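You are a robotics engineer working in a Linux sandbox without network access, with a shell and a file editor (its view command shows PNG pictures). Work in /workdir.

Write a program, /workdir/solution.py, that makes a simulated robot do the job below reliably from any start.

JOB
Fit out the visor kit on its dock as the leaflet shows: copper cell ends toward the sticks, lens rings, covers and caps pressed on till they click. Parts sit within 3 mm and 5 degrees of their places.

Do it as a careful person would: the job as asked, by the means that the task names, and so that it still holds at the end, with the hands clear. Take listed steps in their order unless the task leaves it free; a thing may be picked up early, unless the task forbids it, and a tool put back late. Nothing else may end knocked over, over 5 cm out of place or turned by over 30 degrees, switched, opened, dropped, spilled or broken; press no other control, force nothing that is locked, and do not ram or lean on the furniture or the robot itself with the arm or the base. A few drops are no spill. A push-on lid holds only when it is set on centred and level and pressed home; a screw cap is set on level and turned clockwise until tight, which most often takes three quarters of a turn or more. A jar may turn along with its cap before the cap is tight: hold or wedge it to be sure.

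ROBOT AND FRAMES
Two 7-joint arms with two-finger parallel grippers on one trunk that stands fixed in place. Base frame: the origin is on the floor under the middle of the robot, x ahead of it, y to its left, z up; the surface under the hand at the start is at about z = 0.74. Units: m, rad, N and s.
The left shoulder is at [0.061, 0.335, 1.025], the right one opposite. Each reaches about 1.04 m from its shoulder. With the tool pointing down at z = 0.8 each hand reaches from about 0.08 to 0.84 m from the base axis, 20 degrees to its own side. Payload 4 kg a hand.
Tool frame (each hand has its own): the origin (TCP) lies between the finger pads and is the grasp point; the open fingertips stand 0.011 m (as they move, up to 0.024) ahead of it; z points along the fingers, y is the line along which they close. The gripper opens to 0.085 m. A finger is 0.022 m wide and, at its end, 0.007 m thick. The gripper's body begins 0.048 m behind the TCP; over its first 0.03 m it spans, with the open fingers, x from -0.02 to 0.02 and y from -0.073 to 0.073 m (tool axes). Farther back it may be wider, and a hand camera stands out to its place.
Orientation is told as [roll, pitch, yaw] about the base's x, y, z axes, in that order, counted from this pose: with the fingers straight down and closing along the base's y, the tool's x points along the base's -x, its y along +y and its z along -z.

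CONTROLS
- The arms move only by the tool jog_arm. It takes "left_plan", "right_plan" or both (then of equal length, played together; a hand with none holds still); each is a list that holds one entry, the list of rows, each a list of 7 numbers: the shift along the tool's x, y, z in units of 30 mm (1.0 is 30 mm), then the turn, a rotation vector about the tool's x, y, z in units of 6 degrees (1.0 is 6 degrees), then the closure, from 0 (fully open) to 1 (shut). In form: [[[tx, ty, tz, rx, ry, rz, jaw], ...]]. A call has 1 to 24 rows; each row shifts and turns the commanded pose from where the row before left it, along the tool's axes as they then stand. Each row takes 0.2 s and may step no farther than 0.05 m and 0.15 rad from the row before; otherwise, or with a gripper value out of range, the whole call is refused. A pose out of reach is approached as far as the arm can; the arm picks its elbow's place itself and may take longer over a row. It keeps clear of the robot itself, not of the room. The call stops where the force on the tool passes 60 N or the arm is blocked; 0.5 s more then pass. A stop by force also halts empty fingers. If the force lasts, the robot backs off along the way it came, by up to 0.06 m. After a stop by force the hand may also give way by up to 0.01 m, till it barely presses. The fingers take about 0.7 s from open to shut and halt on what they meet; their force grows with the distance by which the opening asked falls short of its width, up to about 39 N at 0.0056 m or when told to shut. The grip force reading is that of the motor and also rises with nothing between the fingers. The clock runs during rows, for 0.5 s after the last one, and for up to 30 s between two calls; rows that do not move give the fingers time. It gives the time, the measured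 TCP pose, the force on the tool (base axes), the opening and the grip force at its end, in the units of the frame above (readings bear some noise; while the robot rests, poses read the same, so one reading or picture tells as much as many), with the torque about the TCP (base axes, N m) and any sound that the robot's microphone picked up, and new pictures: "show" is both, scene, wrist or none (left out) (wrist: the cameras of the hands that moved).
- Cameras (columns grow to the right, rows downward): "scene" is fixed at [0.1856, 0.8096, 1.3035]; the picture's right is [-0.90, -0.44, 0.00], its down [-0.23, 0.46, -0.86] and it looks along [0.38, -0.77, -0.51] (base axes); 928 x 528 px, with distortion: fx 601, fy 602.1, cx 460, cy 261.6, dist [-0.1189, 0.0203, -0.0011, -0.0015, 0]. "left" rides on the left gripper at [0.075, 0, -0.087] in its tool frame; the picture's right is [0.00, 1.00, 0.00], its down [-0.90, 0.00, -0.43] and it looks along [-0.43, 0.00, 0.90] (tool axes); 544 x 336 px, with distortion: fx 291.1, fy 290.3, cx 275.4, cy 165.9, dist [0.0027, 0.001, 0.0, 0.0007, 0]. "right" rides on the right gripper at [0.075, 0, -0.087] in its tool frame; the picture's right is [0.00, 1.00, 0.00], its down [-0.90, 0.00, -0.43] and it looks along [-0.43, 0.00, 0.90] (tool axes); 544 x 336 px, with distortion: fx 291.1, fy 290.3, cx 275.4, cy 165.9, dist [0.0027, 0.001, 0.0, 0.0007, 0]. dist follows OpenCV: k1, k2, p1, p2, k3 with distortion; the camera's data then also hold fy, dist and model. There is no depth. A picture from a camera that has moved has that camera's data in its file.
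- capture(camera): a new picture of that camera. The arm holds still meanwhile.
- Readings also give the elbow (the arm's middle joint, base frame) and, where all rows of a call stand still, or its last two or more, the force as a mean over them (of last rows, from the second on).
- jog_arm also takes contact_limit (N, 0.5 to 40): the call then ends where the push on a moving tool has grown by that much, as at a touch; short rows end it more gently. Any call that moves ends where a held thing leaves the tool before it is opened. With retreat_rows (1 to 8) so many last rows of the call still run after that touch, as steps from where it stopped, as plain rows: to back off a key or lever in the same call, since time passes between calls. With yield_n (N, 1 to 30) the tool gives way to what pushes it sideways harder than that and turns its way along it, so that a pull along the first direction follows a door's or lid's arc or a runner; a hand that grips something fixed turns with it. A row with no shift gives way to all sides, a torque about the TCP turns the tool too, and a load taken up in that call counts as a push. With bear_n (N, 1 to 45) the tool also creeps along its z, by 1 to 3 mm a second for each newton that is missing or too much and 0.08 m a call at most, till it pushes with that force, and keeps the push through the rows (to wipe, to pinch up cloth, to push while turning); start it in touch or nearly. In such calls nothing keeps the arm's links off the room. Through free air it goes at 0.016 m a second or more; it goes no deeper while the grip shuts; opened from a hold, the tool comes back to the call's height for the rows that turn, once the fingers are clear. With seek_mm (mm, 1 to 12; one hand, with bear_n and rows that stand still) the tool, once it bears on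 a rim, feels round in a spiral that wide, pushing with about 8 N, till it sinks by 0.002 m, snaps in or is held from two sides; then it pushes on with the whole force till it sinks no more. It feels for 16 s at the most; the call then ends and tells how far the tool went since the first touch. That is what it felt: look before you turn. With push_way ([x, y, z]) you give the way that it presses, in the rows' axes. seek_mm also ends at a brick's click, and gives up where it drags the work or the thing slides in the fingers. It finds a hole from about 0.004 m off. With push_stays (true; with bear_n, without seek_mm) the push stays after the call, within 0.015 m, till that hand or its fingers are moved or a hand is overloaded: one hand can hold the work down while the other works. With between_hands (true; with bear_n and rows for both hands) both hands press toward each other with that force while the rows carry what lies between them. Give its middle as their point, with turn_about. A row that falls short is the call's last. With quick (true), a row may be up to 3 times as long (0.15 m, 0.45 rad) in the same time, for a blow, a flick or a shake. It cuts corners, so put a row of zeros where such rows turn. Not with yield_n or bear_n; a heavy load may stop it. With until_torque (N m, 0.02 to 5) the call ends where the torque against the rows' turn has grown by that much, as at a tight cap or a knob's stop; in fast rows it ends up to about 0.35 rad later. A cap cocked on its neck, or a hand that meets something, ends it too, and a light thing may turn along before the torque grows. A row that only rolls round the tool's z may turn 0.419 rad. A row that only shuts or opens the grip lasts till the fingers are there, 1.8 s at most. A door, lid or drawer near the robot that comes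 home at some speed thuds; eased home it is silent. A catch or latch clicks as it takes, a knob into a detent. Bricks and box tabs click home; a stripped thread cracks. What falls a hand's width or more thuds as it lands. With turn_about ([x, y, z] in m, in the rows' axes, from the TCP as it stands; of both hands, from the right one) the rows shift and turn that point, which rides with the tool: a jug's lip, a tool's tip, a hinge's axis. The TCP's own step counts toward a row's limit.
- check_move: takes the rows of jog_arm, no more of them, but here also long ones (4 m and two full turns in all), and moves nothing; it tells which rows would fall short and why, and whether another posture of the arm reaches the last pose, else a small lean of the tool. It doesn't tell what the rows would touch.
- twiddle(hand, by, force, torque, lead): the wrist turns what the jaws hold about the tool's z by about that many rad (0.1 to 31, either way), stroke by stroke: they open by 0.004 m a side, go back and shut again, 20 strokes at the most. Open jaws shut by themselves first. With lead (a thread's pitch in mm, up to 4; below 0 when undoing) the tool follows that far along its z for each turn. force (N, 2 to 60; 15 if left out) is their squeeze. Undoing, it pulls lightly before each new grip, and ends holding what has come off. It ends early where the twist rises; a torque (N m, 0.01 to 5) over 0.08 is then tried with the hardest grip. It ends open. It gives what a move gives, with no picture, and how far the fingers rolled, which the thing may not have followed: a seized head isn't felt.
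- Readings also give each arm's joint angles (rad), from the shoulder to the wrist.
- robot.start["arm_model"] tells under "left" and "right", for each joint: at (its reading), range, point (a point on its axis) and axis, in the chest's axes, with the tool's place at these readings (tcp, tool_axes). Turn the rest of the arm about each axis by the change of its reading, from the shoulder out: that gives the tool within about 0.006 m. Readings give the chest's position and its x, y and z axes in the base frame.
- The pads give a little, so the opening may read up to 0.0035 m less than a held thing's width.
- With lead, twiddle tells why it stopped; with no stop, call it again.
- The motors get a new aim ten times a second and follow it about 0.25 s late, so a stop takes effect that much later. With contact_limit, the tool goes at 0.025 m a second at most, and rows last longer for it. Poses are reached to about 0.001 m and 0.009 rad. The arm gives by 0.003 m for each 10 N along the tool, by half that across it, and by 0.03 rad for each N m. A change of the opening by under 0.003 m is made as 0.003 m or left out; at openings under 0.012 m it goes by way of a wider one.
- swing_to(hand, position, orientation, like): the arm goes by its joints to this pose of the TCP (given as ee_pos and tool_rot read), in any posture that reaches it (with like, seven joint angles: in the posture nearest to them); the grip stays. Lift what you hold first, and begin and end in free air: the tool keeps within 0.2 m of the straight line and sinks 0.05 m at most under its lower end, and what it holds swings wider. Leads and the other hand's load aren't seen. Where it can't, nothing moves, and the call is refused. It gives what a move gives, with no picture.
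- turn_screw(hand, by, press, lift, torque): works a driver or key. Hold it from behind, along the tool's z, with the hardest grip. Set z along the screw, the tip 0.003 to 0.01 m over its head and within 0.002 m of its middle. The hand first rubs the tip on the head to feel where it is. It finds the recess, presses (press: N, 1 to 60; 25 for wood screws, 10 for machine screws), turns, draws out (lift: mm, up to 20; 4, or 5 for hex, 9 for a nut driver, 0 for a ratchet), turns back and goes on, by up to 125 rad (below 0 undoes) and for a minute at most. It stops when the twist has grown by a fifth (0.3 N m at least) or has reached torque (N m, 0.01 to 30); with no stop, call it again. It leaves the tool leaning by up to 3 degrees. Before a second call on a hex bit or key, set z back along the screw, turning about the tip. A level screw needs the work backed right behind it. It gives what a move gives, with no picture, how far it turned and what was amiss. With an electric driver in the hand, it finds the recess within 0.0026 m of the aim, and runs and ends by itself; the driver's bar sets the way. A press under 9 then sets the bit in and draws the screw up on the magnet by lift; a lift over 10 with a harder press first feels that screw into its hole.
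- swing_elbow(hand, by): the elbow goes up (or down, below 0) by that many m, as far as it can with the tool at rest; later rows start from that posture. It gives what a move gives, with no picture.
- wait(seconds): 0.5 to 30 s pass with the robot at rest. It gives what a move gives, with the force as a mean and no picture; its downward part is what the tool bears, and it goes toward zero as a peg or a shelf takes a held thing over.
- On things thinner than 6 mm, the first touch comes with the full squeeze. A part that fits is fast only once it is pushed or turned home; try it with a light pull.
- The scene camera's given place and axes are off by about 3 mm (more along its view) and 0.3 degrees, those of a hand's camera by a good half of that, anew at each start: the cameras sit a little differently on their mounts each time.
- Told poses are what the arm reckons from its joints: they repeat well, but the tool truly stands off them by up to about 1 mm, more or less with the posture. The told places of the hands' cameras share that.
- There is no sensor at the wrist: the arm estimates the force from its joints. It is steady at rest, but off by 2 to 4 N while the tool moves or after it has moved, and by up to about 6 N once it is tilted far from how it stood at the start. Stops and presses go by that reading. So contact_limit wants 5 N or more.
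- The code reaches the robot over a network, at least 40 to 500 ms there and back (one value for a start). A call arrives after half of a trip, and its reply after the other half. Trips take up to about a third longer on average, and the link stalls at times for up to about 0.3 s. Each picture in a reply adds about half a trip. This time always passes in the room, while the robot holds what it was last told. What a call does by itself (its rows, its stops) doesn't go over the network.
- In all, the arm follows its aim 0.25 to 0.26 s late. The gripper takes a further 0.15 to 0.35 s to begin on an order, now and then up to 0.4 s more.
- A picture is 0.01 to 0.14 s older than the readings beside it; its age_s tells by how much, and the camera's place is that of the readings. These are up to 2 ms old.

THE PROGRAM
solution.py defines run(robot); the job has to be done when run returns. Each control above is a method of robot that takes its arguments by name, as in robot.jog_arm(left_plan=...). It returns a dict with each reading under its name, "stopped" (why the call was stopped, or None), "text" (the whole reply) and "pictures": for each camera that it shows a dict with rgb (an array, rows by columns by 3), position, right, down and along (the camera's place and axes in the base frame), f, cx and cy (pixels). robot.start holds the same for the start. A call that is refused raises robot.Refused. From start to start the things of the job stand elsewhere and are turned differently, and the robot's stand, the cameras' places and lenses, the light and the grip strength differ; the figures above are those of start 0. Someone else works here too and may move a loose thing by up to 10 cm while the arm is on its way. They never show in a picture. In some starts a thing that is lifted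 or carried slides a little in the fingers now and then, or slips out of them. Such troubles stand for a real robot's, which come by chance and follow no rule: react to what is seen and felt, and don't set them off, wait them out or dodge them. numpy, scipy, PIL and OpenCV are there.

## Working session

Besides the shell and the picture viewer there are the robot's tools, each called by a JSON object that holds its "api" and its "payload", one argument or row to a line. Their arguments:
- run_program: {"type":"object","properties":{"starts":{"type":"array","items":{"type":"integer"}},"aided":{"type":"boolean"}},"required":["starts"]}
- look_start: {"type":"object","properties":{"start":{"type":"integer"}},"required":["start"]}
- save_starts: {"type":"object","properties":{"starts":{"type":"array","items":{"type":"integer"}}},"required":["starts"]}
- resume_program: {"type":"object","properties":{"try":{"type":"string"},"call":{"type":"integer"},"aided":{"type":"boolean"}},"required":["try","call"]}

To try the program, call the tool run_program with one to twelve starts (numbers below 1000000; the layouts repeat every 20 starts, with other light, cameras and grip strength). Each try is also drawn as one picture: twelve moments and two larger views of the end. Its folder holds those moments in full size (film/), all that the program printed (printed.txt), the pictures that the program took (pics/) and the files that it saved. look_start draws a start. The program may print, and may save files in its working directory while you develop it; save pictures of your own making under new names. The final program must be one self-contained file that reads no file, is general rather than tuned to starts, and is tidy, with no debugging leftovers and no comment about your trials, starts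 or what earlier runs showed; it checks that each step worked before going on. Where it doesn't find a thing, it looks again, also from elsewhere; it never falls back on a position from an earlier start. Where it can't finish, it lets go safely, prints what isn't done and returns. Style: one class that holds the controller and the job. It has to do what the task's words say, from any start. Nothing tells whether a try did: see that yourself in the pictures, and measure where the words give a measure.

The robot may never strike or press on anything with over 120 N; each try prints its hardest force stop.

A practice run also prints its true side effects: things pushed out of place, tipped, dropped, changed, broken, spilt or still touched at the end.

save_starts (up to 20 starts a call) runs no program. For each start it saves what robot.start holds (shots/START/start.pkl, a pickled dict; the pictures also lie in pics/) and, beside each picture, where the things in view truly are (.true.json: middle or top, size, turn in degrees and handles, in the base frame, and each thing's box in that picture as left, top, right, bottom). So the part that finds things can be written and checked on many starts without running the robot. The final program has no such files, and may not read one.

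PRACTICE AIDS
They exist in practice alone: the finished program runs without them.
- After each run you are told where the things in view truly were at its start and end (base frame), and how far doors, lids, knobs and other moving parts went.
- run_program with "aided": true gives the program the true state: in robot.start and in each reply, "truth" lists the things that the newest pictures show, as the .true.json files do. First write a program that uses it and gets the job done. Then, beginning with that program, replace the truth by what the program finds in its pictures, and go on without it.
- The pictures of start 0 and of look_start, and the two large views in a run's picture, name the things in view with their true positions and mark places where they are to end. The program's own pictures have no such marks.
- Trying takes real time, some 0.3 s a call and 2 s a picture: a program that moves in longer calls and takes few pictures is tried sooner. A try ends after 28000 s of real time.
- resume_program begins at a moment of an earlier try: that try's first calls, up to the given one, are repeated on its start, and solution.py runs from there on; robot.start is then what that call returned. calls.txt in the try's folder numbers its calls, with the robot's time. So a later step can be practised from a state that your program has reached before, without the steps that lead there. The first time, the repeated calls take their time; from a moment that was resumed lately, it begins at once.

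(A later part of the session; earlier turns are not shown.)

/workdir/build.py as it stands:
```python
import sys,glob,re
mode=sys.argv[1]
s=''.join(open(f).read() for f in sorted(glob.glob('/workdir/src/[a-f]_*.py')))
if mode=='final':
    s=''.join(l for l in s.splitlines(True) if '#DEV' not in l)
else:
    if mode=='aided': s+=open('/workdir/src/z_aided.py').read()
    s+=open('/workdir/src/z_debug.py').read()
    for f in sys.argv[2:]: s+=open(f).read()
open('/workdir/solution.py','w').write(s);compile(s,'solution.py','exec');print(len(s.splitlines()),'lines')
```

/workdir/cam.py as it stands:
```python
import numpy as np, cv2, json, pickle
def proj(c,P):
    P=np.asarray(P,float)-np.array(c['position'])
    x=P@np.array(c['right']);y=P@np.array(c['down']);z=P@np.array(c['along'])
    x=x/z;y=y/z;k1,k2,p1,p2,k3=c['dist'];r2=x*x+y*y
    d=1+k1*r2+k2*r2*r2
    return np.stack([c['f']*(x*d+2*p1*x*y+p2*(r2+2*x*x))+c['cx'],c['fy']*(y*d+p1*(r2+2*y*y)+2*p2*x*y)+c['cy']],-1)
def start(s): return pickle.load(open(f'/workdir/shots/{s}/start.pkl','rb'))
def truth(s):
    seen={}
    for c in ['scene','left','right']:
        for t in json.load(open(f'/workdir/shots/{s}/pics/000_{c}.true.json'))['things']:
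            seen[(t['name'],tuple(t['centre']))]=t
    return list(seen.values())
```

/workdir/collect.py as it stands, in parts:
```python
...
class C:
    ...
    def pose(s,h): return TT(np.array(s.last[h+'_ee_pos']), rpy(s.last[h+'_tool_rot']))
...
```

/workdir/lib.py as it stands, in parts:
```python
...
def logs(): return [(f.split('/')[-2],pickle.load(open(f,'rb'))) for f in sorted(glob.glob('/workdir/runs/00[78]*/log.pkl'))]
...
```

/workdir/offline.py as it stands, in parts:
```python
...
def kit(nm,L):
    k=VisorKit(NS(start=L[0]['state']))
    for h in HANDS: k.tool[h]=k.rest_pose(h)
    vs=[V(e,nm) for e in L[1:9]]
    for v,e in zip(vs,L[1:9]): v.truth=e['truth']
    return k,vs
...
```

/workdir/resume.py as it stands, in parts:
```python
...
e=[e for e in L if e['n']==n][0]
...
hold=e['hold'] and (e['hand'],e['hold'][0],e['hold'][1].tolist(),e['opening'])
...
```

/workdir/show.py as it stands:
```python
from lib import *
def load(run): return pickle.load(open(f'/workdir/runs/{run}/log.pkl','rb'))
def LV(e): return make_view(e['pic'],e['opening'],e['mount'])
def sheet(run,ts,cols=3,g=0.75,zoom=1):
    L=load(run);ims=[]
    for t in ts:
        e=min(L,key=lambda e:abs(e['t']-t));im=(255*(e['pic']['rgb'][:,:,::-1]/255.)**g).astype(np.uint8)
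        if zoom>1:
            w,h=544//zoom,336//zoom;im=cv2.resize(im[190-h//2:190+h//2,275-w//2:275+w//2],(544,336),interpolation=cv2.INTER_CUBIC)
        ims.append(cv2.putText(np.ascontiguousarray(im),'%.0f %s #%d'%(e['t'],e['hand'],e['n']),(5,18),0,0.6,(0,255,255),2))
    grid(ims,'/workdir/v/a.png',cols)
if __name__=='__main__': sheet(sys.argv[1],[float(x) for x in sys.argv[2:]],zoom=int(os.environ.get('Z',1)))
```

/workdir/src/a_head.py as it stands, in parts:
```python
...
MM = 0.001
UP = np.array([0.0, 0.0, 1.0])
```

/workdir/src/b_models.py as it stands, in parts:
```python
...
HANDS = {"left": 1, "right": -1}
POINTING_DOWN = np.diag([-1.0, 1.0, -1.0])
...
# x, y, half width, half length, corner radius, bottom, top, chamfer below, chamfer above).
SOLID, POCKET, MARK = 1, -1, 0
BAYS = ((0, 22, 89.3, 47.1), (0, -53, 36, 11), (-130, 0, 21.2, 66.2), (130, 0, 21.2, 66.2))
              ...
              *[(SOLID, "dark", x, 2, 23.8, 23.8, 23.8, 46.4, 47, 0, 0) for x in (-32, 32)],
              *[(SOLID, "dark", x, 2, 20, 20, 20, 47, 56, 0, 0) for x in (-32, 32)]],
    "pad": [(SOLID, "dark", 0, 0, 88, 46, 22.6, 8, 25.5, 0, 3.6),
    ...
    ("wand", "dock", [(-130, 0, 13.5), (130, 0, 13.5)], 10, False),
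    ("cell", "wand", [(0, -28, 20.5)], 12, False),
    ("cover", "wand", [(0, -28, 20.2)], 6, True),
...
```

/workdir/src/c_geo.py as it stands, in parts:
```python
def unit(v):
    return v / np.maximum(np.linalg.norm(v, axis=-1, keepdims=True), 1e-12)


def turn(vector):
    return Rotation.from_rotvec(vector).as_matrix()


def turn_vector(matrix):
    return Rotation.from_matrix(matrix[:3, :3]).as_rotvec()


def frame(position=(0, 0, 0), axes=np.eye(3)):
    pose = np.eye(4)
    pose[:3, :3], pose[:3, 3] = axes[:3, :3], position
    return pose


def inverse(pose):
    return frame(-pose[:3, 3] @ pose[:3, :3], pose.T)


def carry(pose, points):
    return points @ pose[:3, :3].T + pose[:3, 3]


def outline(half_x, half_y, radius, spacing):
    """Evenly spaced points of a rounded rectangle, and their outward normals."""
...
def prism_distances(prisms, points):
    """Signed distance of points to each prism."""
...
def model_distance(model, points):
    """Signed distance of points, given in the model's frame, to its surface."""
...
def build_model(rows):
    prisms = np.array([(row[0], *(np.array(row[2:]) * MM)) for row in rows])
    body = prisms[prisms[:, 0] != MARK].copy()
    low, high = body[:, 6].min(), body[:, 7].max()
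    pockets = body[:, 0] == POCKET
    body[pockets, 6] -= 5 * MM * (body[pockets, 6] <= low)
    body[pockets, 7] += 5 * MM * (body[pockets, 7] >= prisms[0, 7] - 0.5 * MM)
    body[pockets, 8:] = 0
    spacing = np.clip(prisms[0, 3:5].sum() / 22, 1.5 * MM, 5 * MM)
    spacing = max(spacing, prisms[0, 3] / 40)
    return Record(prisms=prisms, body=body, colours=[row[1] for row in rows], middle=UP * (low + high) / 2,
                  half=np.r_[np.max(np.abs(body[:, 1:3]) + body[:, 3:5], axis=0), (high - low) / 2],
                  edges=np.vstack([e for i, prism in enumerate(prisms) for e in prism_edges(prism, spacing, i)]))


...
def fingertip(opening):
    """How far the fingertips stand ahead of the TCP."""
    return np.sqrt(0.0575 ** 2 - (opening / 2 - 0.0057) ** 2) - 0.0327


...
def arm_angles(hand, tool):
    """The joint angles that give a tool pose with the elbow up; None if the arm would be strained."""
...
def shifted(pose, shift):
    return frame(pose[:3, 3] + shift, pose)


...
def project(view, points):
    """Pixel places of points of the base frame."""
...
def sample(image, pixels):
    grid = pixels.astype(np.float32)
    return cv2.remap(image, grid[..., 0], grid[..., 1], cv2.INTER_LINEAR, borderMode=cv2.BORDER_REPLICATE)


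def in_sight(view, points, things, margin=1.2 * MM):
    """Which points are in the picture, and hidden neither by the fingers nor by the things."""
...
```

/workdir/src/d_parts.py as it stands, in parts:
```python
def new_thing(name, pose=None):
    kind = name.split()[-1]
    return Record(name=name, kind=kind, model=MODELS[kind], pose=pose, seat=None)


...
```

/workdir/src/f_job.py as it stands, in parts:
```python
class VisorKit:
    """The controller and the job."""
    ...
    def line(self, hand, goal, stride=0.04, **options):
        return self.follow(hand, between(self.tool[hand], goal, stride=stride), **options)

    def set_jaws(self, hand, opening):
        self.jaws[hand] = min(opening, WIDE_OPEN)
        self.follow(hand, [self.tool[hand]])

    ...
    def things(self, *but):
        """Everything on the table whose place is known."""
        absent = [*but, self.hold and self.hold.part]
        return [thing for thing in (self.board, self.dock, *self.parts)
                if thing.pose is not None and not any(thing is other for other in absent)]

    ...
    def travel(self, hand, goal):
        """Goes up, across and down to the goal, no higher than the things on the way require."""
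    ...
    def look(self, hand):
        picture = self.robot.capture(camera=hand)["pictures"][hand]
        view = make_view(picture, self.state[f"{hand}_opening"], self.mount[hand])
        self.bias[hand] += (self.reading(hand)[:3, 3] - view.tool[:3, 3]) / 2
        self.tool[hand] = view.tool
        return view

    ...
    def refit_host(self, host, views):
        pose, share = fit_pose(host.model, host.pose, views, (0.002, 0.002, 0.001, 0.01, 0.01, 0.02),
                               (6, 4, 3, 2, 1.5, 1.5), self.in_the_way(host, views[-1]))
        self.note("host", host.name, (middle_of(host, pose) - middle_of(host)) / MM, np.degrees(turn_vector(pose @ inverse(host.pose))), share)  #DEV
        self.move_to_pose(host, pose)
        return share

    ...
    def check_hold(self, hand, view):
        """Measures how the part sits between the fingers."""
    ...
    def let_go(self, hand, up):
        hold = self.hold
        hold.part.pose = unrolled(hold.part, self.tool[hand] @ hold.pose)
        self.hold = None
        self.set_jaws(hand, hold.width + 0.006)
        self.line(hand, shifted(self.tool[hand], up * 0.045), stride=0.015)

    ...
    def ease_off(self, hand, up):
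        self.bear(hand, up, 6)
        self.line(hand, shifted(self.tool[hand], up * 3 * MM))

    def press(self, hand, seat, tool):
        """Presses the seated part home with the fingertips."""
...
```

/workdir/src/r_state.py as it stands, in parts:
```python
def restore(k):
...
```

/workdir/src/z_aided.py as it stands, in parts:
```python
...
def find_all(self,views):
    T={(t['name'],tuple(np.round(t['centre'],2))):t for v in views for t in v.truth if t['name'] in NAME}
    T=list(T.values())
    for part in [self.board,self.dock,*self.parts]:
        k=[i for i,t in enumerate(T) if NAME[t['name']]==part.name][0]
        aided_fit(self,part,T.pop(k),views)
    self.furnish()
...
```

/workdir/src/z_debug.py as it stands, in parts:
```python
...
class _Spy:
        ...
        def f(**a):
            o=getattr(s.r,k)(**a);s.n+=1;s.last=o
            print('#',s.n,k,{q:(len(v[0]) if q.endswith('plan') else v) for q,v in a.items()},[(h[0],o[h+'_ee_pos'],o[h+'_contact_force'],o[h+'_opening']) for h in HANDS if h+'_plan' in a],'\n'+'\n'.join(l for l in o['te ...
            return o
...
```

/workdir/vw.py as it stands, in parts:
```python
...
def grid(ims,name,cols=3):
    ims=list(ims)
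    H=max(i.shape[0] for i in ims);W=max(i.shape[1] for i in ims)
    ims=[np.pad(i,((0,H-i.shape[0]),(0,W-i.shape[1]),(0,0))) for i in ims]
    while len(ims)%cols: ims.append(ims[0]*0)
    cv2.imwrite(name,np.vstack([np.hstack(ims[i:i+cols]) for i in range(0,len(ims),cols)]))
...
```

```bash
cd /workdir && cat runs/013_start14/notes.txt | cut -c1-260
```

```text
442 hold [-0.09 -0.05  0.03] [0.14 0.04 0.33] 0.87
442 host wand [-0.34 -0.28  0.26] [-0.3   0.07  0.02] 0.89
446     touch [ 0.34  0.01 -0.04] [-1.3, -0.4, 5.5] 0.0647  {}
448     press12 [ 0.54  0.01 -0.24] [-2.3, -1.0, 12.7] 0.0647  {}
448 [0.33, 0.22, 0.08] [0.39 0.12 0.16]
448 [('control wand', [0.581, 0.172, 0.78], 3, [0.762, 0.799]), ('battery cell', [0.56, 0.189, 0.783], 2, [0.775, 0.791]), ('cell cover', [0.559, 0.189, 0.792], 7, [0.782, 0.802])]
451     press22 [ 2.09 -0.32 -2.56] [-2.3, -0.3, 20.5] 0.0644  {}
451 [0.43, 0.34, 0.17] [ 1.03 -0.18  0.25]
451 [('control wand', [0.583, 0.172, 0.779], 1, [0.762, 0.795]), ('battery cell', [0.561, 0.188, 0.782], 1, [0.775, 0.789]), ('cell cover', [0.56, 0.189, 0.791], 5, [0.782, 0.799])]
454     press32 [ 2.04 -0.4  -2.93] [-3.0, 0.2, 32.0] 0.0644  {}
454 [0.95, 0.43, 0.09] [ 1.47 -0.1   0.15]
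454 [('control wand', [0.583, 0.172, 0.779], 1, [0.762, 0.795]), ('battery cell', [0.562, 0.188, 0.782], 1, [0.775, 0.789]), ('cell cover', [0.56, 0.189, 0.79], 5, [0.782, 0.798])]
457     press38 [ 2.09 -0.95 -3.1 ] [-5.1, 0.9, 38.9] 0.0644  {}
457 [1.04, 0.48, 0.04] [ 1.72 -0.15  0.19]
457 [('control wand', [0.583, 0.172, 0.778], 1, [0.762, 0.794]), ('battery cell', [0.562, 0.188, 0.782], 0, [0.775, 0.789]), ('cell cover', [0.561, 0.188, 0.79], 5, [0.782, 0.798])]
461     eased [-0.47  1.19 -1.51] [3.0, -3.1, 1.9] 0.0644  {}
```

```bash
cd /workdir && cat > x2.py <<'E'
def tr(self,hand,p,names=('cell cover','control wand','battery cell')):
    v=self.look(hand);self.note([(t['name'][-5:],t['centre'],t['yaw'],t['tilt'],t['foot_top_z']) for t in v.truth if t['name'] in names and np.linalg.norm(t['centre']-p[:3,3])<.08])
def exp(self):
    restore(self);hand='left';hold=self.hold;part=hold.part
    seat=min([s for s in self.seats if s.name=='cover'],key=lambda s:np.linalg.norm(s.host.pose[:3,3]-self.tool[hand][:3,3]))
    v=self.look(hand);self.check_hold(hand,v);self.refit_host(seat.host,[v])
    local=min(seat.poses,key=lambda p:np.linalg.norm(turn_vector(inverse(seat.host.pose@p)@self.tool[hand]@hold.pose)))
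    up=seat.host.pose[:3,2];tool=seat.host.pose@local@inverse(hold.pose)
    self.line(hand, shifted(tool, up * 0.01))
    self.line(hand, shifted(tool, up * 0.0005), stride=0.002, contact_limit=8)
    self.report(hand, tool, "touch");tr(self,hand,tool)
    self.let_go(hand,up);tr(self,hand,tool)
    part.pose = seat.host.pose @ local
    part.seat, seat.part = seat, part
    b=self.bear
    def bear(hand,up,f,**o): b(hand,up,f,**o);tr(self,hand,tool)
    self.bear=bear
    self.press(hand,seat,tool);tr(self,hand,tool)
VisorKit.run=exp
E
python3 build.py debug src/r_state.py x2.py
```

```text
1011 lines
```

{"api": "resume_program", "payload": {
  "try": "012_start14",
  "call": 268,
  "aided": true
}}

```text
start 14: the program ran to its end; ended at 469 s after 22 calls; force stops 0; side effects: none; picture: runs/014_start14/film.png
truly, at the start (base frame, m): charging dock middle [0.502, 0.069, 0.76], turned -128.0 degrees; trial visor middle [0.732, 0.127, 0.777], turned -90.0 degrees; face pad middle [0.732, -0.088, 0.762], turned -90.0 degrees; power pack middle [0.693, -0.3, 0.773], turned -145.0 degrees; control wand middle [0.581, 0.309, 0.764], turned -106.0 degrees; battery cell middle [0.588, 0.38, 0.756], turned 100.0 degrees; control wand middle [0.565, -0.2, 0.764], turned -86.0 degrees; battery cell middle [0.786, -0.296, 0.756], turned -178.0 degrees; blue lens ring middle [0.685, -0.228, 0.756], turned -90.0 degrees; cell cover middle [0.675, 0.398, 0.753], turned 107.0 degrees; stick cap middle [0.499, 0.388, 0.756], turned -103.0 degrees; red lens ring middle [0.763, 0.294, 0.756], turned -83.0 degrees; cell cover middle [0.548, -0.337, 0.755], turned -115.0 degrees; stick cap middle [0.539, -0.252, 0.756], turned 130.0 degrees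; visor kit board middle [0.64, 0.022, 0.75], turned -90.0 degrees
truly, at the end (base frame, m): charging dock middle [0.503, 0.069, 0.76], turned -128.0 degrees; trial visor middle [0.52, 0.056, 0.791], turned -127.0 degrees; face pad middle [0.519, 0.056, 0.821], turned -127.0 degrees; power pack middle [0.693, -0.3, 0.773], turned -145.0 degrees; control wand middle [0.581, 0.172, 0.78], turned -128.0 degrees; control wand middle [0.423, -0.034, 0.774], turned -127.0 degrees; blue lens ring middle [0.539, 0.08, 0.819], turned -129.0 degrees; cell cover middle [0.558, 0.189, 0.791], turned -127.0 degrees; stick cap middle [0.5, 0.388, 0.756], turned -103.0 degrees; red lens ring middle [0.501, 0.029, 0.817], turned 108.0 degrees; cell cover middle [0.548, -0.337, 0.755], turned -115.0 degrees; stick cap middle [0.539, -0.252, 0.756], turned 130.0 degrees; visor kit board middle [0.64, 0.022, 0.75], turned -90.0 degrees; visor kit leaflet middle [0.919, 0.058, 0.873], turned -89.0 degrees
real 50 cpu 1
```

```bash
cd /workdir && cat runs/014_start14/notes.txt | cut -c1-260
```

```text
442 hold [-0.08 -0.04  0.04] [0.15 0.06 0.28] 0.87
442 host wand [-0.24 -0.06  0.31] [-0.3   0.08  0.04] 0.89
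445     touch [-0.02  0.15  0.7 ] [-1.0, -1.8, 2.8] 0.0647  {}
445 [(' wand', [0.581, 0.172, 0.78], -128.0, 2, [0.762, 0.799]), (' cell', [0.56, 0.189, 0.783], -128.0, 2, [0.775, 0.791]), ('cover', [0.558, 0.189, 0.793], -129.0, 7, [0.783, 0.803])]
449 [(' wand', [0.581, 0.172, 0.78], -128.0, 2, [0.762, 0.799]), (' cell', [0.56, 0.189, 0.783], -128.0, 2, [0.775, 0.791]), ('cover', [0.559, 0.19, 0.791], -129.0, 2, [0.784, 0.799])]
455     ftouch [ 0.74 -0.29  1.46] [-0.8, -0.1, 2.7] 0.0  {}
457 [(' wand', [0.583, 0.172, 0.778], -128.0, 0, [0.763, 0.794]), (' cell', [0.562, 0.188, 0.782], -128.0, 0, [0.775, 0.789]), ('cover', [0.561, 0.189, 0.79], -129.0, 5, [0.783, 0.797])]
457     fpress25 [ 3.14  0.05 -1.29] [-4.2, 1.1, 25.3] 0.0  {}
460 [(' wand', [0.583, 0.171, 0.778], -128.0, 0, [0.763, 0.794]), (' cell', [0.562, 0.188, 0.782], -128.0, 0, [0.775, 0.789]), ('cover', [0.562, 0.189, 0.79], -129.0, 5, [0.783, 0.797])]
460     fpress35 [ 3.66 -0.28 -1.46] [-7.0, 2.5, 34.6] 0.0  {}
463 [(' wand', [0.583, 0.171, 0.778], -128.0, 0, [0.763, 0.794]), (' cell', [0.562, 0.188, 0.782], -128.0, 0, [0.775, 0.789]), ('cover', [0.562, 0.189, 0.79], -129.0, 4, [0.783, 0.797])]
463     fpress45 [ 3.64 -0.37 -1.59] [-10.4, 3.9, 45.4] 0.0  {}
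466 [(' wand', [0.583, 0.172, 0.779], -128.0, 1, [0.763, 0.794]), (' cell', [0.562, 0.188, 0.782], -128.0, 0, [0.775, 0.789]), ('cover', [0.56, 0.189, 0.79], -128.0, 5, [0.783, 0.797])]
468 [(' wand', [0.581, 0.172, 0.78], -128.0, 2, [0.762, 0.799]), (' cell', [0.56, 0.189, 0.783], -128.0, 2, [0.775, 0.791]), ('cover', [0.558, 0.189, 0.791], -127.0, 2, [0.784, 0.799])]
```

```bash
cd /workdir
python3 - <<'E'
import pickle
L=pickle.load(open('runs/012_start9/log.pkl','rb'))
print([(e['n'],e['t']) for e in L if 240<e['t']<275])
E
cat > x2.py <<'E'
def tr(self,hand,p,names=('cell cover','control wand','battery cell','face pad','trial visor')):
    v=self.look(hand);self.note([(t['name'][-5:],t['centre'],t['yaw'],t['tilt'],t['foot_top_z']) for t in v.truth if t['name'] in names and np.linalg.norm(t['centre']-p[:3,3])<.08])
def exp(self):
    restore(self);hand='left';hold=self.hold;part=hold.part
    seat=min([s for s in self.seats if s.name=='cover'],key=lambda s:np.linalg.norm(s.host.pose[:3,3]-self.tool[hand][:3,3]))
    v=self.look(hand);self.check_hold(hand,v);self.refit_host(seat.host,[v])
    local=min(seat.poses,key=lambda p:np.linalg.norm(turn_vector(inverse(seat.host.pose@p)@self.tool[hand]@hold.pose)))
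    up=seat.host.pose[:3,2];tool=seat.host.pose@local@inverse(hold.pose)
    self.line(hand, shifted(tool, up * 0.01))
    self.line(hand, shifted(tool, up * 0.0005), stride=0.002, contact_limit=8)
    self.report(hand, tool, "touch");tr(self,hand,tool)
    self.let_go(hand,up);tr(self,hand,tool)
    part.pose = seat.host.pose @ local
    part.seat, seat.part = seat, part
    top=part.pose@frame((0,0,0.0119))
    c=[top@frame(axes=turn(UP*a)@POINTING_DOWN)@frame((0,0,-fingertip(0.01))) for a in(np.pi/2,-np.pi/2)]
    tool=min([t for t in c if arm_angles(hand,t) is not None],key=lambda t:abs(arm_angles(hand,t)[6]))
    self.set_jaws(hand,0.01)
    self.travel(hand,shifted(tool,up*0.03));self.line(hand,shifted(tool,up*0.01))
    self.line(hand, tool, stride=0.002, contact_limit=8);self.report(hand, tool, "ftouch")
    for f in(15,25,35,45):
        self.bear(hand,up,f);self.report(hand,tool,f'fpress{f}');tr(self,hand,tool)
        if self.clicks: break
    self.ease_off(hand,up);self.line(hand,shifted(tool,up*0.04));tr(self,hand,tool)
VisorKit.run=exp
E
python3 build.py debug src/r_state.py x2.py
```

```text
[(138, 248.1), (140, 250.2), (142, 252.1), (152, 268.3), (154, 270.4)]
1017 lines
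```

{"api": "resume_program", "payload": {
  "try": "012_start14",
  "call": 268,
  "aided": true
}}

```text
start 14: the program ran to its end; ended at 468 s after 19 calls; force stops 0; side effects: none; picture: runs/015_start14/film.png
truly, at the start (base frame, m): charging dock middle [0.502, 0.069, 0.76], turned -128.0 degrees; trial visor middle [0.732, 0.127, 0.777], turned -90.0 degrees; face pad middle [0.732, -0.088, 0.762], turned -90.0 degrees; power pack middle [0.693, -0.3, 0.773], turned -145.0 degrees; control wand middle [0.581, 0.309, 0.764], turned -106.0 degrees; battery cell middle [0.588, 0.38, 0.756], turned 100.0 degrees; control wand middle [0.565, -0.2, 0.764], turned -86.0 degrees; battery cell middle [0.786, -0.296, 0.756], turned -178.0 degrees; blue lens ring middle [0.685, -0.228, 0.756], turned -90.0 degrees; cell cover middle [0.675, 0.398, 0.753], turned 107.0 degrees; stick cap middle [0.499, 0.388, 0.756], turned -103.0 degrees; red lens ring middle [0.763, 0.294, 0.756], turned -83.0 degrees; cell cover middle [0.548, -0.337, 0.755], turned -115.0 degrees; stick cap middle [0.539, -0.252, 0.756], turned 130.0 degrees; visor kit board middle [0.64, 0.022, 0.75], turned -90.0 degrees
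truly, at the end (base frame, m): charging dock middle [0.503, 0.069, 0.76], turned -128.0 degrees; trial visor middle [0.519, 0.056, 0.791], turned -127.0 degrees; face pad middle [0.518, 0.057, 0.821], turned -127.0 degrees; control wand middle [0.582, 0.172, 0.78], turned -128.0 degrees; control wand middle [0.423, -0.034, 0.774], turned -127.0 degrees; blue lens ring middle [0.539, 0.08, 0.819], turned -129.0 degrees; cell cover middle [0.559, 0.189, 0.79], turned -129.0 degrees; stick cap middle [0.5, 0.388, 0.756], turned -103.0 degrees; red lens ring middle [0.5, 0.03, 0.817], turned 108.0 degrees; cell cover middle [0.548, -0.337, 0.755], turned -115.0 degrees; stick cap middle [0.539, -0.252, 0.756], turned 130.0 degrees; visor kit board middle [0.64, 0.022, 0.75], turned -90.0 degrees; visor kit leaflet middle [0.919, 0.058, 0.873], turned -89.0 degrees
real 41 cpu 1
```

```bash
cd /workdir && cat runs/015_start14/notes.txt | cut -c1-260 | tail -n +5
```

```text
449 [(' wand', [0.581, 0.172, 0.78], -128.0, 2, [0.762, 0.799]), (' cell', [0.56, 0.189, 0.783], -128.0, 2, [0.775, 0.791]), ('cover', [0.559, 0.19, 0.791], -129.0, 2, [0.784, 0.799])]
457     ftouch [-0.27  0.57  0.8 ] [0.2, -1.6, 3.7] 0.0099  {}
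460     fpress15 [ 1.83  0.17 -0.5 ] [-2.1, -1.4, 14.6] 0.0099  {}
460 [(' wand', [0.582, 0.172, 0.778], -128.0, 0, [0.763, 0.794]), (' cell', [0.561, 0.189, 0.782], -128.0, 0, [0.775, 0.789]), ('cover', [0.561, 0.189, 0.79], -129.0, 2, [0.783, 0.797])]
462     fpress25 [ 1.98 -0.04 -1.73] [-4.1, -1.0, 24.6] 0.0099  {'heard': 'snap'}
462 [(' wand', [0.583, 0.172, 0.778], -128.0, 0, [0.763, 0.794]), (' cell', [0.562, 0.188, 0.782], -128.0, 0, [0.775, 0.789]), ('cover', [0.561, 0.189, 0.789], -129.0, 1, [0.783, 0.795])]
468 [(' wand', [0.582, 0.172, 0.78], -128.0, 2, [0.762, 0.799]), (' cell', [0.56, 0.189, 0.783], -128.0, 2, [0.775, 0.791]), ('cover', [0.559, 0.189, 0.79], -129.0, 2, [0.783, 0.798])]
```

```bash
cd /workdir && python3 resume.py 012_start9 142 && cat > x2.py <<'E'
def tr(self,hand,p,names=('face pad','trial visor')):
    v=self.look(hand);self.note([(t['name'][-5:],t['centre'],t['yaw'],t['tilt'],t['foot_top_z']) for t in v.truth if t['name'] in names and np.linalg.norm(t['centre']-p[:3,3])<.12])
def exp(self):
    restore(self);hand='right';hold=self.hold;part=hold.part
    seat=[s for s in self.seats if s.name=='pad'][0]
    local=seat.poses[0]
    up=seat.host.pose[:3,2];tool=seat.host.pose@local@inverse(hold.pose)
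    self.line(hand, shifted(tool, up * 0.014))
    self.line(hand, shifted(tool, -up * 0.002), stride=0.002, contact_limit=8)
    self.report(hand, tool, "touch");tr(self,hand,tool)
    self.bear(hand,up,10,seek_mm=4);self.report(hand,tool,'seek');self.note(self.state['text'][-900:]);tr(self,hand,tool)
    self.ease_off(hand,up);self.report(hand,tool,'eased')
    self.let_go(hand,up);tr(self,hand,tool)
VisorKit.run=exp
E
python3 build.py debug src/r_state.py x2.py
```

```text
1006 lines
```

{"api": "resume_program", "payload": {
  "try": "012_start9",
  "call": 142,
  "aided": true
}}

```text
start 9: the program ran to its end; ended at 268 s after 10 calls; force stops 0; side effects: none; picture: runs/016_start9/film.png
truly, at the start (base frame, m): charging dock middle [0.482, -0.041, 0.759], turned -3.0 degrees; trial visor middle [0.732, 0.077, 0.777], turned -90.0 degrees; face pad middle [0.732, -0.138, 0.762], turned -90.0 degrees; power pack middle [0.788, -0.316, 0.773], turned 163.0 degrees; control wand middle [0.506, 0.273, 0.764], turned -81.0 degrees; battery cell middle [0.79, 0.268, 0.756], turned 116.0 degrees; control wand middle [0.565, -0.25, 0.764], turned -86.0 degrees; battery cell middle [0.578, -0.354, 0.756], turned -15.0 degrees; blue lens ring middle [0.685, -0.278, 0.756], turned -90.0 degrees; cell cover middle [0.594, 0.35, 0.753], turned 141.0 degrees; stick cap middle [0.511, 0.191, 0.756], turned 140.0 degrees; red lens ring middle [0.699, 0.325, 0.756], turned -5.0 degrees; cell cover middle [0.5, -0.35, 0.755], turned -141.0 degrees; stick cap middle [0.678, -0.394, 0.756], turned -21.0 degrees; visor kit board middle [0.64, -0.028, 0.75], turned -90.0 degrees
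truly, at the end (base frame, m): charging dock middle [0.482, -0.041, 0.759], turned -3.0 degrees; trial visor middle [0.482, -0.019, 0.789], turned -3.0 degrees; face pad middle [0.481, -0.02, 0.82], turned -3.0 degrees; power pack middle [0.788, -0.316, 0.773], turned 163.0 degrees; control wand middle [0.506, 0.273, 0.764], turned -81.0 degrees; battery cell middle [0.79, 0.268, 0.756], turned 116.0 degrees; control wand middle [0.565, -0.25, 0.764], turned -86.0 degrees; blue lens ring middle [0.449, -0.015, 0.815], turned -135.0 degrees; cell cover middle [0.594, 0.35, 0.753], turned 141.0 degrees; stick cap middle [0.511, 0.191, 0.756], turned 140.0 degrees; red lens ring middle [0.513, -0.019, 0.818], turned 24.0 degrees; cell cover middle [0.5, -0.35, 0.755], turned -141.0 degrees; stick cap middle [0.678, -0.394, 0.756], turned -21.0 degrees; visor kit board middle [0.64, -0.028, 0.75], turned -90.0 degrees; visor kit leaflet middle [0.914, -0.059, 0.873], turned -90.0 degrees
real 30 cpu 1
```

```bash
cd /workdir && cat runs/016_start9/notes.txt | cut -c1-330 | grep -v -E "^(left|right|chest)"; grep -A4 seek_mm runs/016_start9/texts.txt | cut -c1-400
```

```text
256     touch [ 0.01 -0.71  9.95] [-0.6, 0.9, 2.3] 0.0156 stopped in row 6 (right hand): the force on the tool changed {'stopped in row 6 (right hand)': "the force on the tool changed by as much as was asked; the commanded pose now lies on the row's line, as far along as the tool got"}
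256 [('visor', [0.483, -0.018, 0.789], -3.0, 2, [0.757, 0.821]), ('e pad', [0.482, -0.021, 0.825], -3.0, 6, [0.803, 0.847])]
260     seek [-0.68 -0.43  0.79] [0.2, 1.6, 1.8] 0.0152 stopped in row 9 (right hand): it sank and bears again, or i {'the right tool went since the first touch': [-0.0007, 0.0001, -0.0086], 'stopped in row 9 (right hand)': 'it sank and bears again, or is held from two sides; the commanded pose is now the measured one'}
260 , -1.49]
the right tool went since the first touch: [-0.0007, 0.0001, -0.0086]
stopped in row 9 (right hand): it sank and bears again, or is held from two sides; the commanded pose is now the measured one
260 [('visor', [0.482, -0.019, 0.789], -3.0, 2, [0.757, 0.821]), ('e pad', [0.481, -0.019, 0.82], -3.0, 2, [0.803, 0.837])]
264     eased [-0.6  -0.57  1.36] [0.7, 1.9, 0.8] 0.0152  {}
267 [('visor', [0.482, -0.019, 0.789], -3.0, 2, [0.757, 0.821]), ('e pad', [0.481, -0.02, 0.82], -3.0, 2, [0.803, 0.836])]
# 4 jog_arm {'right_plan': 9, 'bear_n': 10, 'push_way': [-0.0073, 0.0029, 1.0], 'seek_mm': 4} [('r', [0.4767, -0.0588, 0.8441], [0.2, 1.6, 1.8], 0.0152)] 
t: 260.0
the right tool went since the first touch: [-0.0007, 0.0001, -0.0086]
stopped in row 9 (right hand): it sank and bears again, or is held from two sides; the commanded pose is now the measured one
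# 5 capture {'camera': 'right'} [] 
```

```bash
cd /workdir
cat > t.py <<'E'
from lib import *
ims=[]
for i,(nm,L) in enumerate(logs()):
    for k in ([1,4,5,8][i%4],):
        e=L[k];im=np.ascontiguousarray(e['pic']['rgb'][:,:,::-1]);ims.append(cv2.putText(cv2.resize(im,None,fx=.75,fy=.75,interpolation=cv2.INTER_AREA),nm[4:]+' %d'%k,(5,18),0,0.6,(0,0,255),2))
for s in (7,13):
    L=pickle.load(open(f'runs/012_start{s}/log.pkl','rb'));e=L[1];im=np.ascontiguousarray(e['pic']['rgb'][:,:,::-1]);ims.append(cv2.putText(cv2.resize(im,None,fx=.75,fy=.75,interpolation=cv2.INTER_AREA),str(s),(5,18),0,0.6,(0,0,255),2))
grid(ims,'v/a.png',4)
E
python3 t.py
```

```text
(no output)
```

View /workdir/v/a.png

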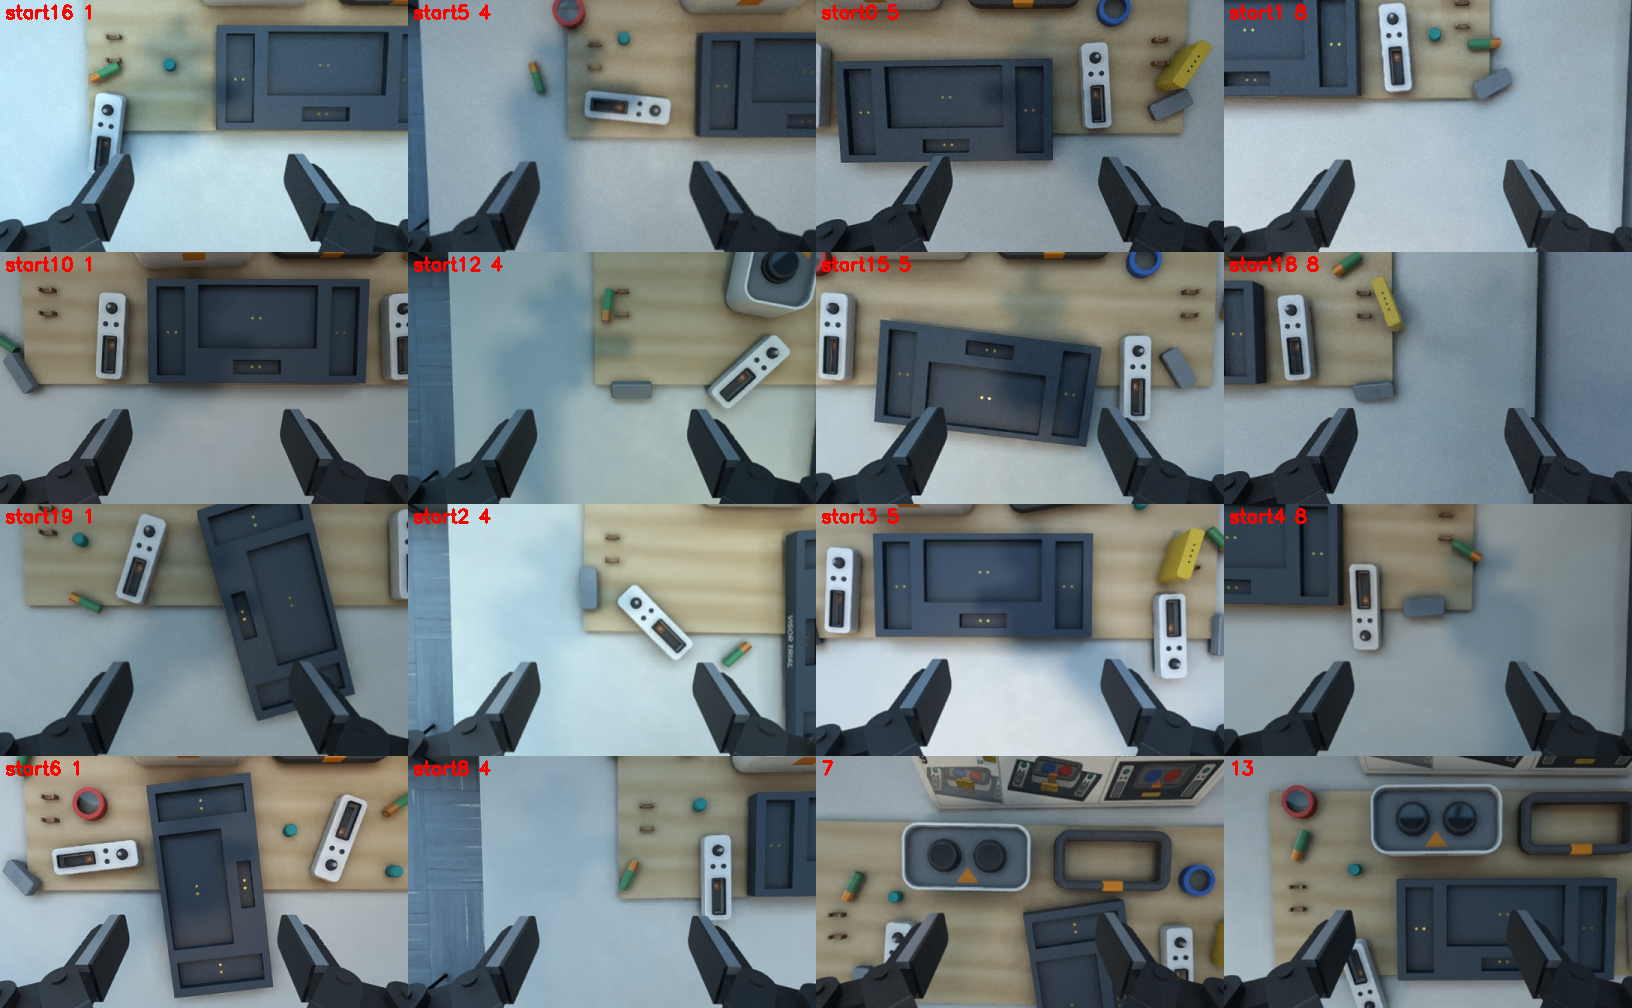

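```bash
cd /workdir && cat > t.py <<'E'
from show import *
from vw import ortho
L=load('012_start13');ims=[]
def orth(v,pose,z,xr,yr,ppm=4):
    u,w=np.meshgrid(np.arange(*xr,1/ppm),np.arange(*yr,1/ppm));P=carry(pose,np.stack([u,w,u*0+z],-1)*MM)
    im=sample(v.image,project(v,P))[:,:,::-1];im=(255*(np.clip(im,0,255)/255)**.75).astype(np.uint8).copy()
    for x in range(-100,101,10):
        if xr[0]<=x<xr[1]: cv2.line(im,((x-xr[0])*ppm,0),((x-xr[0])*ppm,8),(0,0,255));cv2.putText(im,str(x),((x-xr[0])*ppm,18),0,.33,(0,0,255))
        if yr[0]<=x<yr[1]: cv2.line(im,(0,(x-yr[0])*ppm),(8,(x-yr[0])*ppm),(0,0,255));cv2.putText(im,str(x),(10,(x-yr[0])*ppm+3),0,.33,(0,0,255))
    return im
for t,name,z in((91,'visor',45),(224,'pad',25),(309,'wand',20)):
    e=min(L,key=lambda e:abs(e['t']-t+2));v=LV(e)
    p=min([p for n,p in e['things'] if n==name],key=lambda p:np.linalg.norm(p[:3,3]-v.tool[:3,3]))
    ims.append(orth(v,p,z,(-60,60),(-70,70)))
grid(ims,'v/a.png',3)
# exposure constancy: finger colour & table colour per picture
for run in('012_start13','012_start7'):
    L=load(run)
    for h in HANDS:
        print(run,h,[tuple(int(x) for x in np.median(e['pic']['rgb'][300:330,20:90].reshape(-1,3),0)) for e in L if e['hand']==h and e['opening']>.08][:12])
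E
python3 t.py
```

```text
012_start13 left [(41, 50, 58), (37, 44, 51), (43, 52, 60), (44, 57, 67), (34, 39, 44), (28, 32, 37), (35, 40, 45), (30, 35, 40), (35, 40, 46), (39, 44, 50), (33, 39, 46), (37, 44, 50)]
012_start13 right [(23, 31, 38), (23, 30, 37), (17, 23, 29), (24, 32, 39), (18, 21, 25), (14, 18, 22), (26, 29, 32), (23, 26, 29), (24, 27, 30), (22, 24, 27), (26, 29, 32), (28, 32, 35)]
012_start7 left [(43, 49, 55), (38, 41, 46), (44, 48, 53), (46, 53, 60), (42, 42, 45), (38, 38, 40), (25, 28, 31), (25, 28, 30), (33, 38, 44), (35, 42, 48), (24, 26, 29), (22, 25, 27)]
012_start7 right [(42, 50, 57), (30, 36, 43), (34, 40, 46), (33, 40, 48), (23, 27, 31), (20, 23, 26), (23, 27, 31), (23, 27, 32), (27, 31, 35), (25, 28, 32), (32, 36, 39), (31, 36, 40)]
```

View /workdir/v/a.png

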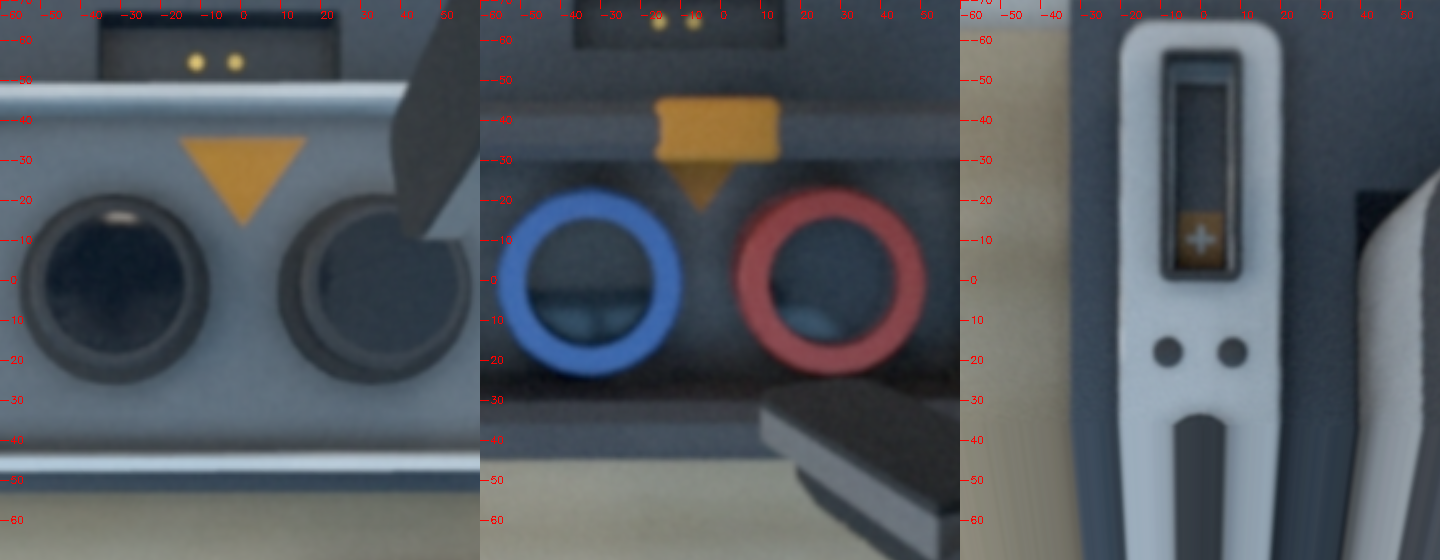

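```bash
cd /workdir && python3 - <<'E'
import re
s=open('src/b_models.py').read()
s=s.replace('SOLID, POCKET, MARK = 1, -1, 0','SOLID, POCKET, MARK, PAINT = 1, -1, 0, 2')
s=s.replace('''              *[(SOLID, "dark", x, 2, 20, 20, 20, 47, 56, 0, 0) for x in (-32, 32)]],''','''              *[(SOLID, "dark", x, 2, 20, 20, 20, 47, 56, 0, 0) for x in (-32, 32)],
              (PAINT, "orange", 0, -27, 7, 7, 7, 45, 45, 0, 0)],''')
s=s.replace('(0, -28, 20.5)','(0, -28, 19.4)')
open('src/b_models.py','w').write(s)
s=open('src/c_geo.py').read()
s=s.replace('body = prisms[prisms[:, 0] != MARK].copy()','body = prisms[np.isin(prisms[:, 0], (SOLID, POCKET))]')
s=s.replace('for i, prism in enumerate(prisms) for e in','for i, prism in enumerate(prisms) if prism[0] != PAINT for e in')
open('src/c_geo.py','w').write(s)
E
cat > src/e_find.py <<'E'


@lru_cache(maxsize=None)
def top_view(name, attitude):
    """A thing as it shows from above in an attitude: its points with their colours, and its outline."""
    model, axes = new_thing(name).model, turn(np.radians(attitude))
    half = np.abs(axes) @ model.half
    step = max(1.5 * MM, half[:2].max() / 36)
    x, y = (np.arange(-np.ceil(h / step) - 1, np.ceil(h / step) + 2) * step for h in half[:2])
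    grid = np.stack(np.meshgrid(x, y, np.linspace(half[2], -half[2], 60), indexing="ij"), axis=-1)
    inside = model_distance(model, grid @ axes + model.middle) < 0
    covered = inside.any(axis=-1)
    tops = np.take_along_axis(grid, inside.argmax(axis=-1)[..., None, None], axis=2)[:, :, 0]
    touched = prism_distances(model.prisms, tops[covered] @ axes + model.middle) < 1.2 * MM
    labels = np.array([name.split()[0] if colour == "tint" else colour for colour in model.colours])
    colours = labels[len(labels) - 1 - touched[:, ::-1].argmax(axis=1)]
    blurred = cv2.GaussianBlur(covered.astype(np.float32), (0, 0), 1, borderType=cv2.BORDER_CONSTANT)
    rim = covered & (cv2.erode(covered.astype(np.uint8), None) == 0)
    outward = unit(-np.stack(np.gradient(blurred), axis=-1)[rim])
    return Record(lying=frame(UP * half[2], axes) @ frame(-model.middle), size=half[:2].max(),
                  points=tops[covered] + UP * half[2], colours=colours, height=np.median(tops[covered, 2]) + half[2],
                  rim=tops[rim, :2] + outward * step / 2, outward=outward)
E
cat > t.py <<'E'
from show import *
from offline import kit
import collections
S=collections.defaultdict(list)
def add(tag,v,things):
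    v.white=np.percentile(v.image.mean(-1),85)
    R=[Record(model=new_thing(n).model,pose=p) for n,p in things]
    for n,p in things:
        up=p[2,:3]
        att=(-90,0,0) if n=='cell' else (0,0,0)
        tv=top_view(n,att)
        if (p@inverse(tv.lying))[2,2]<.9: continue
        P=carry(p@inverse(tv.lying),tv.points);k=np.arange(len(P))[::max(1,len(P)//300)]
        ok=in_sight(v,P[k]+UP*.001,R);k=k[ok]
        if len(k)<20: continue
        c=sample(v.image,project(v,P[k])[None])[0]
        for col in set(tv.colours[k]):
            m=tv.colours[k]==col
            if m.sum()>3: S[n,col].append((*np.median(c[m],0),v.white,tag))
    P=np.array([(x,y,.74) for x in np.arange(.33,.45,.02) for y in np.arange(-.4,.5,.03)]);ok=in_sight(v,P+UP*.001,R)
    if ok.sum()>5: S['table',''].append((*np.median(sample(v.image,project(v,P[ok])[None])[0],0),v.white,tag))
cache={}
for i,(nm,L) in enumerate(logs()):
    k,vs=kit(nm,L);k.find_all(vs);cache[nm]=[(t.name,t.pose) for t in k.things()]
    for v,e in zip(vs,L[1:9]): add(i*2+(e['hand']=='left'),v,cache[nm])
for i,s in enumerate((2,7,9,12,13,14,15,17)):
    for e in load(f'012_start{s}')[8::3]:
        if not e['hold']: add(100+i*2+(e['hand']=='left'),LV(e),e['things'])
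pickle.dump(dict(S),open('colours.pkl','wb'));pickle.dump(cache,open('poses.pkl','wb'))
for k,a in sorted(S.items()):
    a=np.array(a);l=np.log(a[:,:3]+4);f=np.c_[l[:,0]-l[:,1],l[:,2]-l[:,1],np.log(a[:,:3].mean(1)/a[:,3])]
    print('%-20s'%(k[0]+' '+k[1]),'%4d'%len(a),*[np.percentile(f[:,j],(2,50,98)) for j in range(3)])
E
time python3 t.py
```

```text
blue ring blue        108 [-0.73 -0.58 -0.35] [0.45 0.57 0.69] [-0.77 -0.5  -0.23]
blue ring glass       105 [-0.7  -0.52 -0.3 ] [0.21 0.54 0.65] [-1.47 -0.55 -0.31]
board wood            248 [-0.08  0.02  0.09] [-0.21 -0.16 -0.1 ] [-0.45 -0.24 -0.05]
cap teal              122 [-1.21 -1.05 -0.92] [0.01 0.07 0.14] [-0.76 -0.55 -0.36]
cell green            151 [-0.83 -0.62  0.02] [-0.35 -0.25  0.16] [-0.89 -0.64 -0.24]
cell orange           137 [-0.73  0.19  0.32] [-0.63 -0.45  0.17] [-0.89 -0.53 -0.21]
cover grey            180 [-0.3  -0.18 -0.08] [0.05 0.12 0.22] [-0.62 -0.41 -0.17]
dock dark             202 [-0.32 -0.21 -0.11] [0.09 0.18 0.24] [-1.2  -0.96 -0.64]
pack dark              51 [-0.07  0.03  0.11] [-0.93 -0.79 -0.53] [-0.62 -0.42 -0.17]
pack yellow            56 [-0.03  0.06  0.13] [-0.97 -0.83 -0.69] [-0.42 -0.22 -0.05]
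pad dark              140 [-0.3  -0.14 -0.03] [0.03 0.12 0.2 ] [-1.21 -0.92 -0.76]
pad orange            101 [0.21 0.37 0.43] [-1.02 -0.91 -0.67] [-0.57 -0.31 -0.18]
red ring glass         96 [0.22 0.63 0.89] [-0.09  0.02  0.14] [-1.14 -0.66 -0.34]
red ring red           98 [0.26 0.75 0.95] [-0.11  0.01  0.14] [-1.3  -0.6  -0.33]
table                 162 [-0.18 -0.11 -0.05] [-0.01  0.04  0.09] [-0.09 -0.    0.15]
visor dark            128 [-0.46 -0.25 -0.08] [0.11 0.18 0.29] [-1.72 -1.37 -0.66]
visor grey            131 [-0.3  -0.16 -0.02] [-0.04  0.11  0.2 ] [-1.86 -0.72 -0.38]
visor orange           87 [0.17 0.35 0.45] [-1.   -0.85 -0.2 ] [-1.12 -0.45 -0.21]
visor white            81 [-0.23 -0.1  -0.02] [-0.    0.06  0.13] [-0.65  0.13  0.31]
wand dark             180 [-0.27 -0.09  0.08] [-0.09  0.06  0.15] [-1.5  -1.14 -0.44]
wand white            255 [-0.25 -0.11 -0.04] [0.   0.06 0.13] [-0.37  0.06  0.32]
real	0m34.342s
user	0m33.927s
sys	0m0.503s
```

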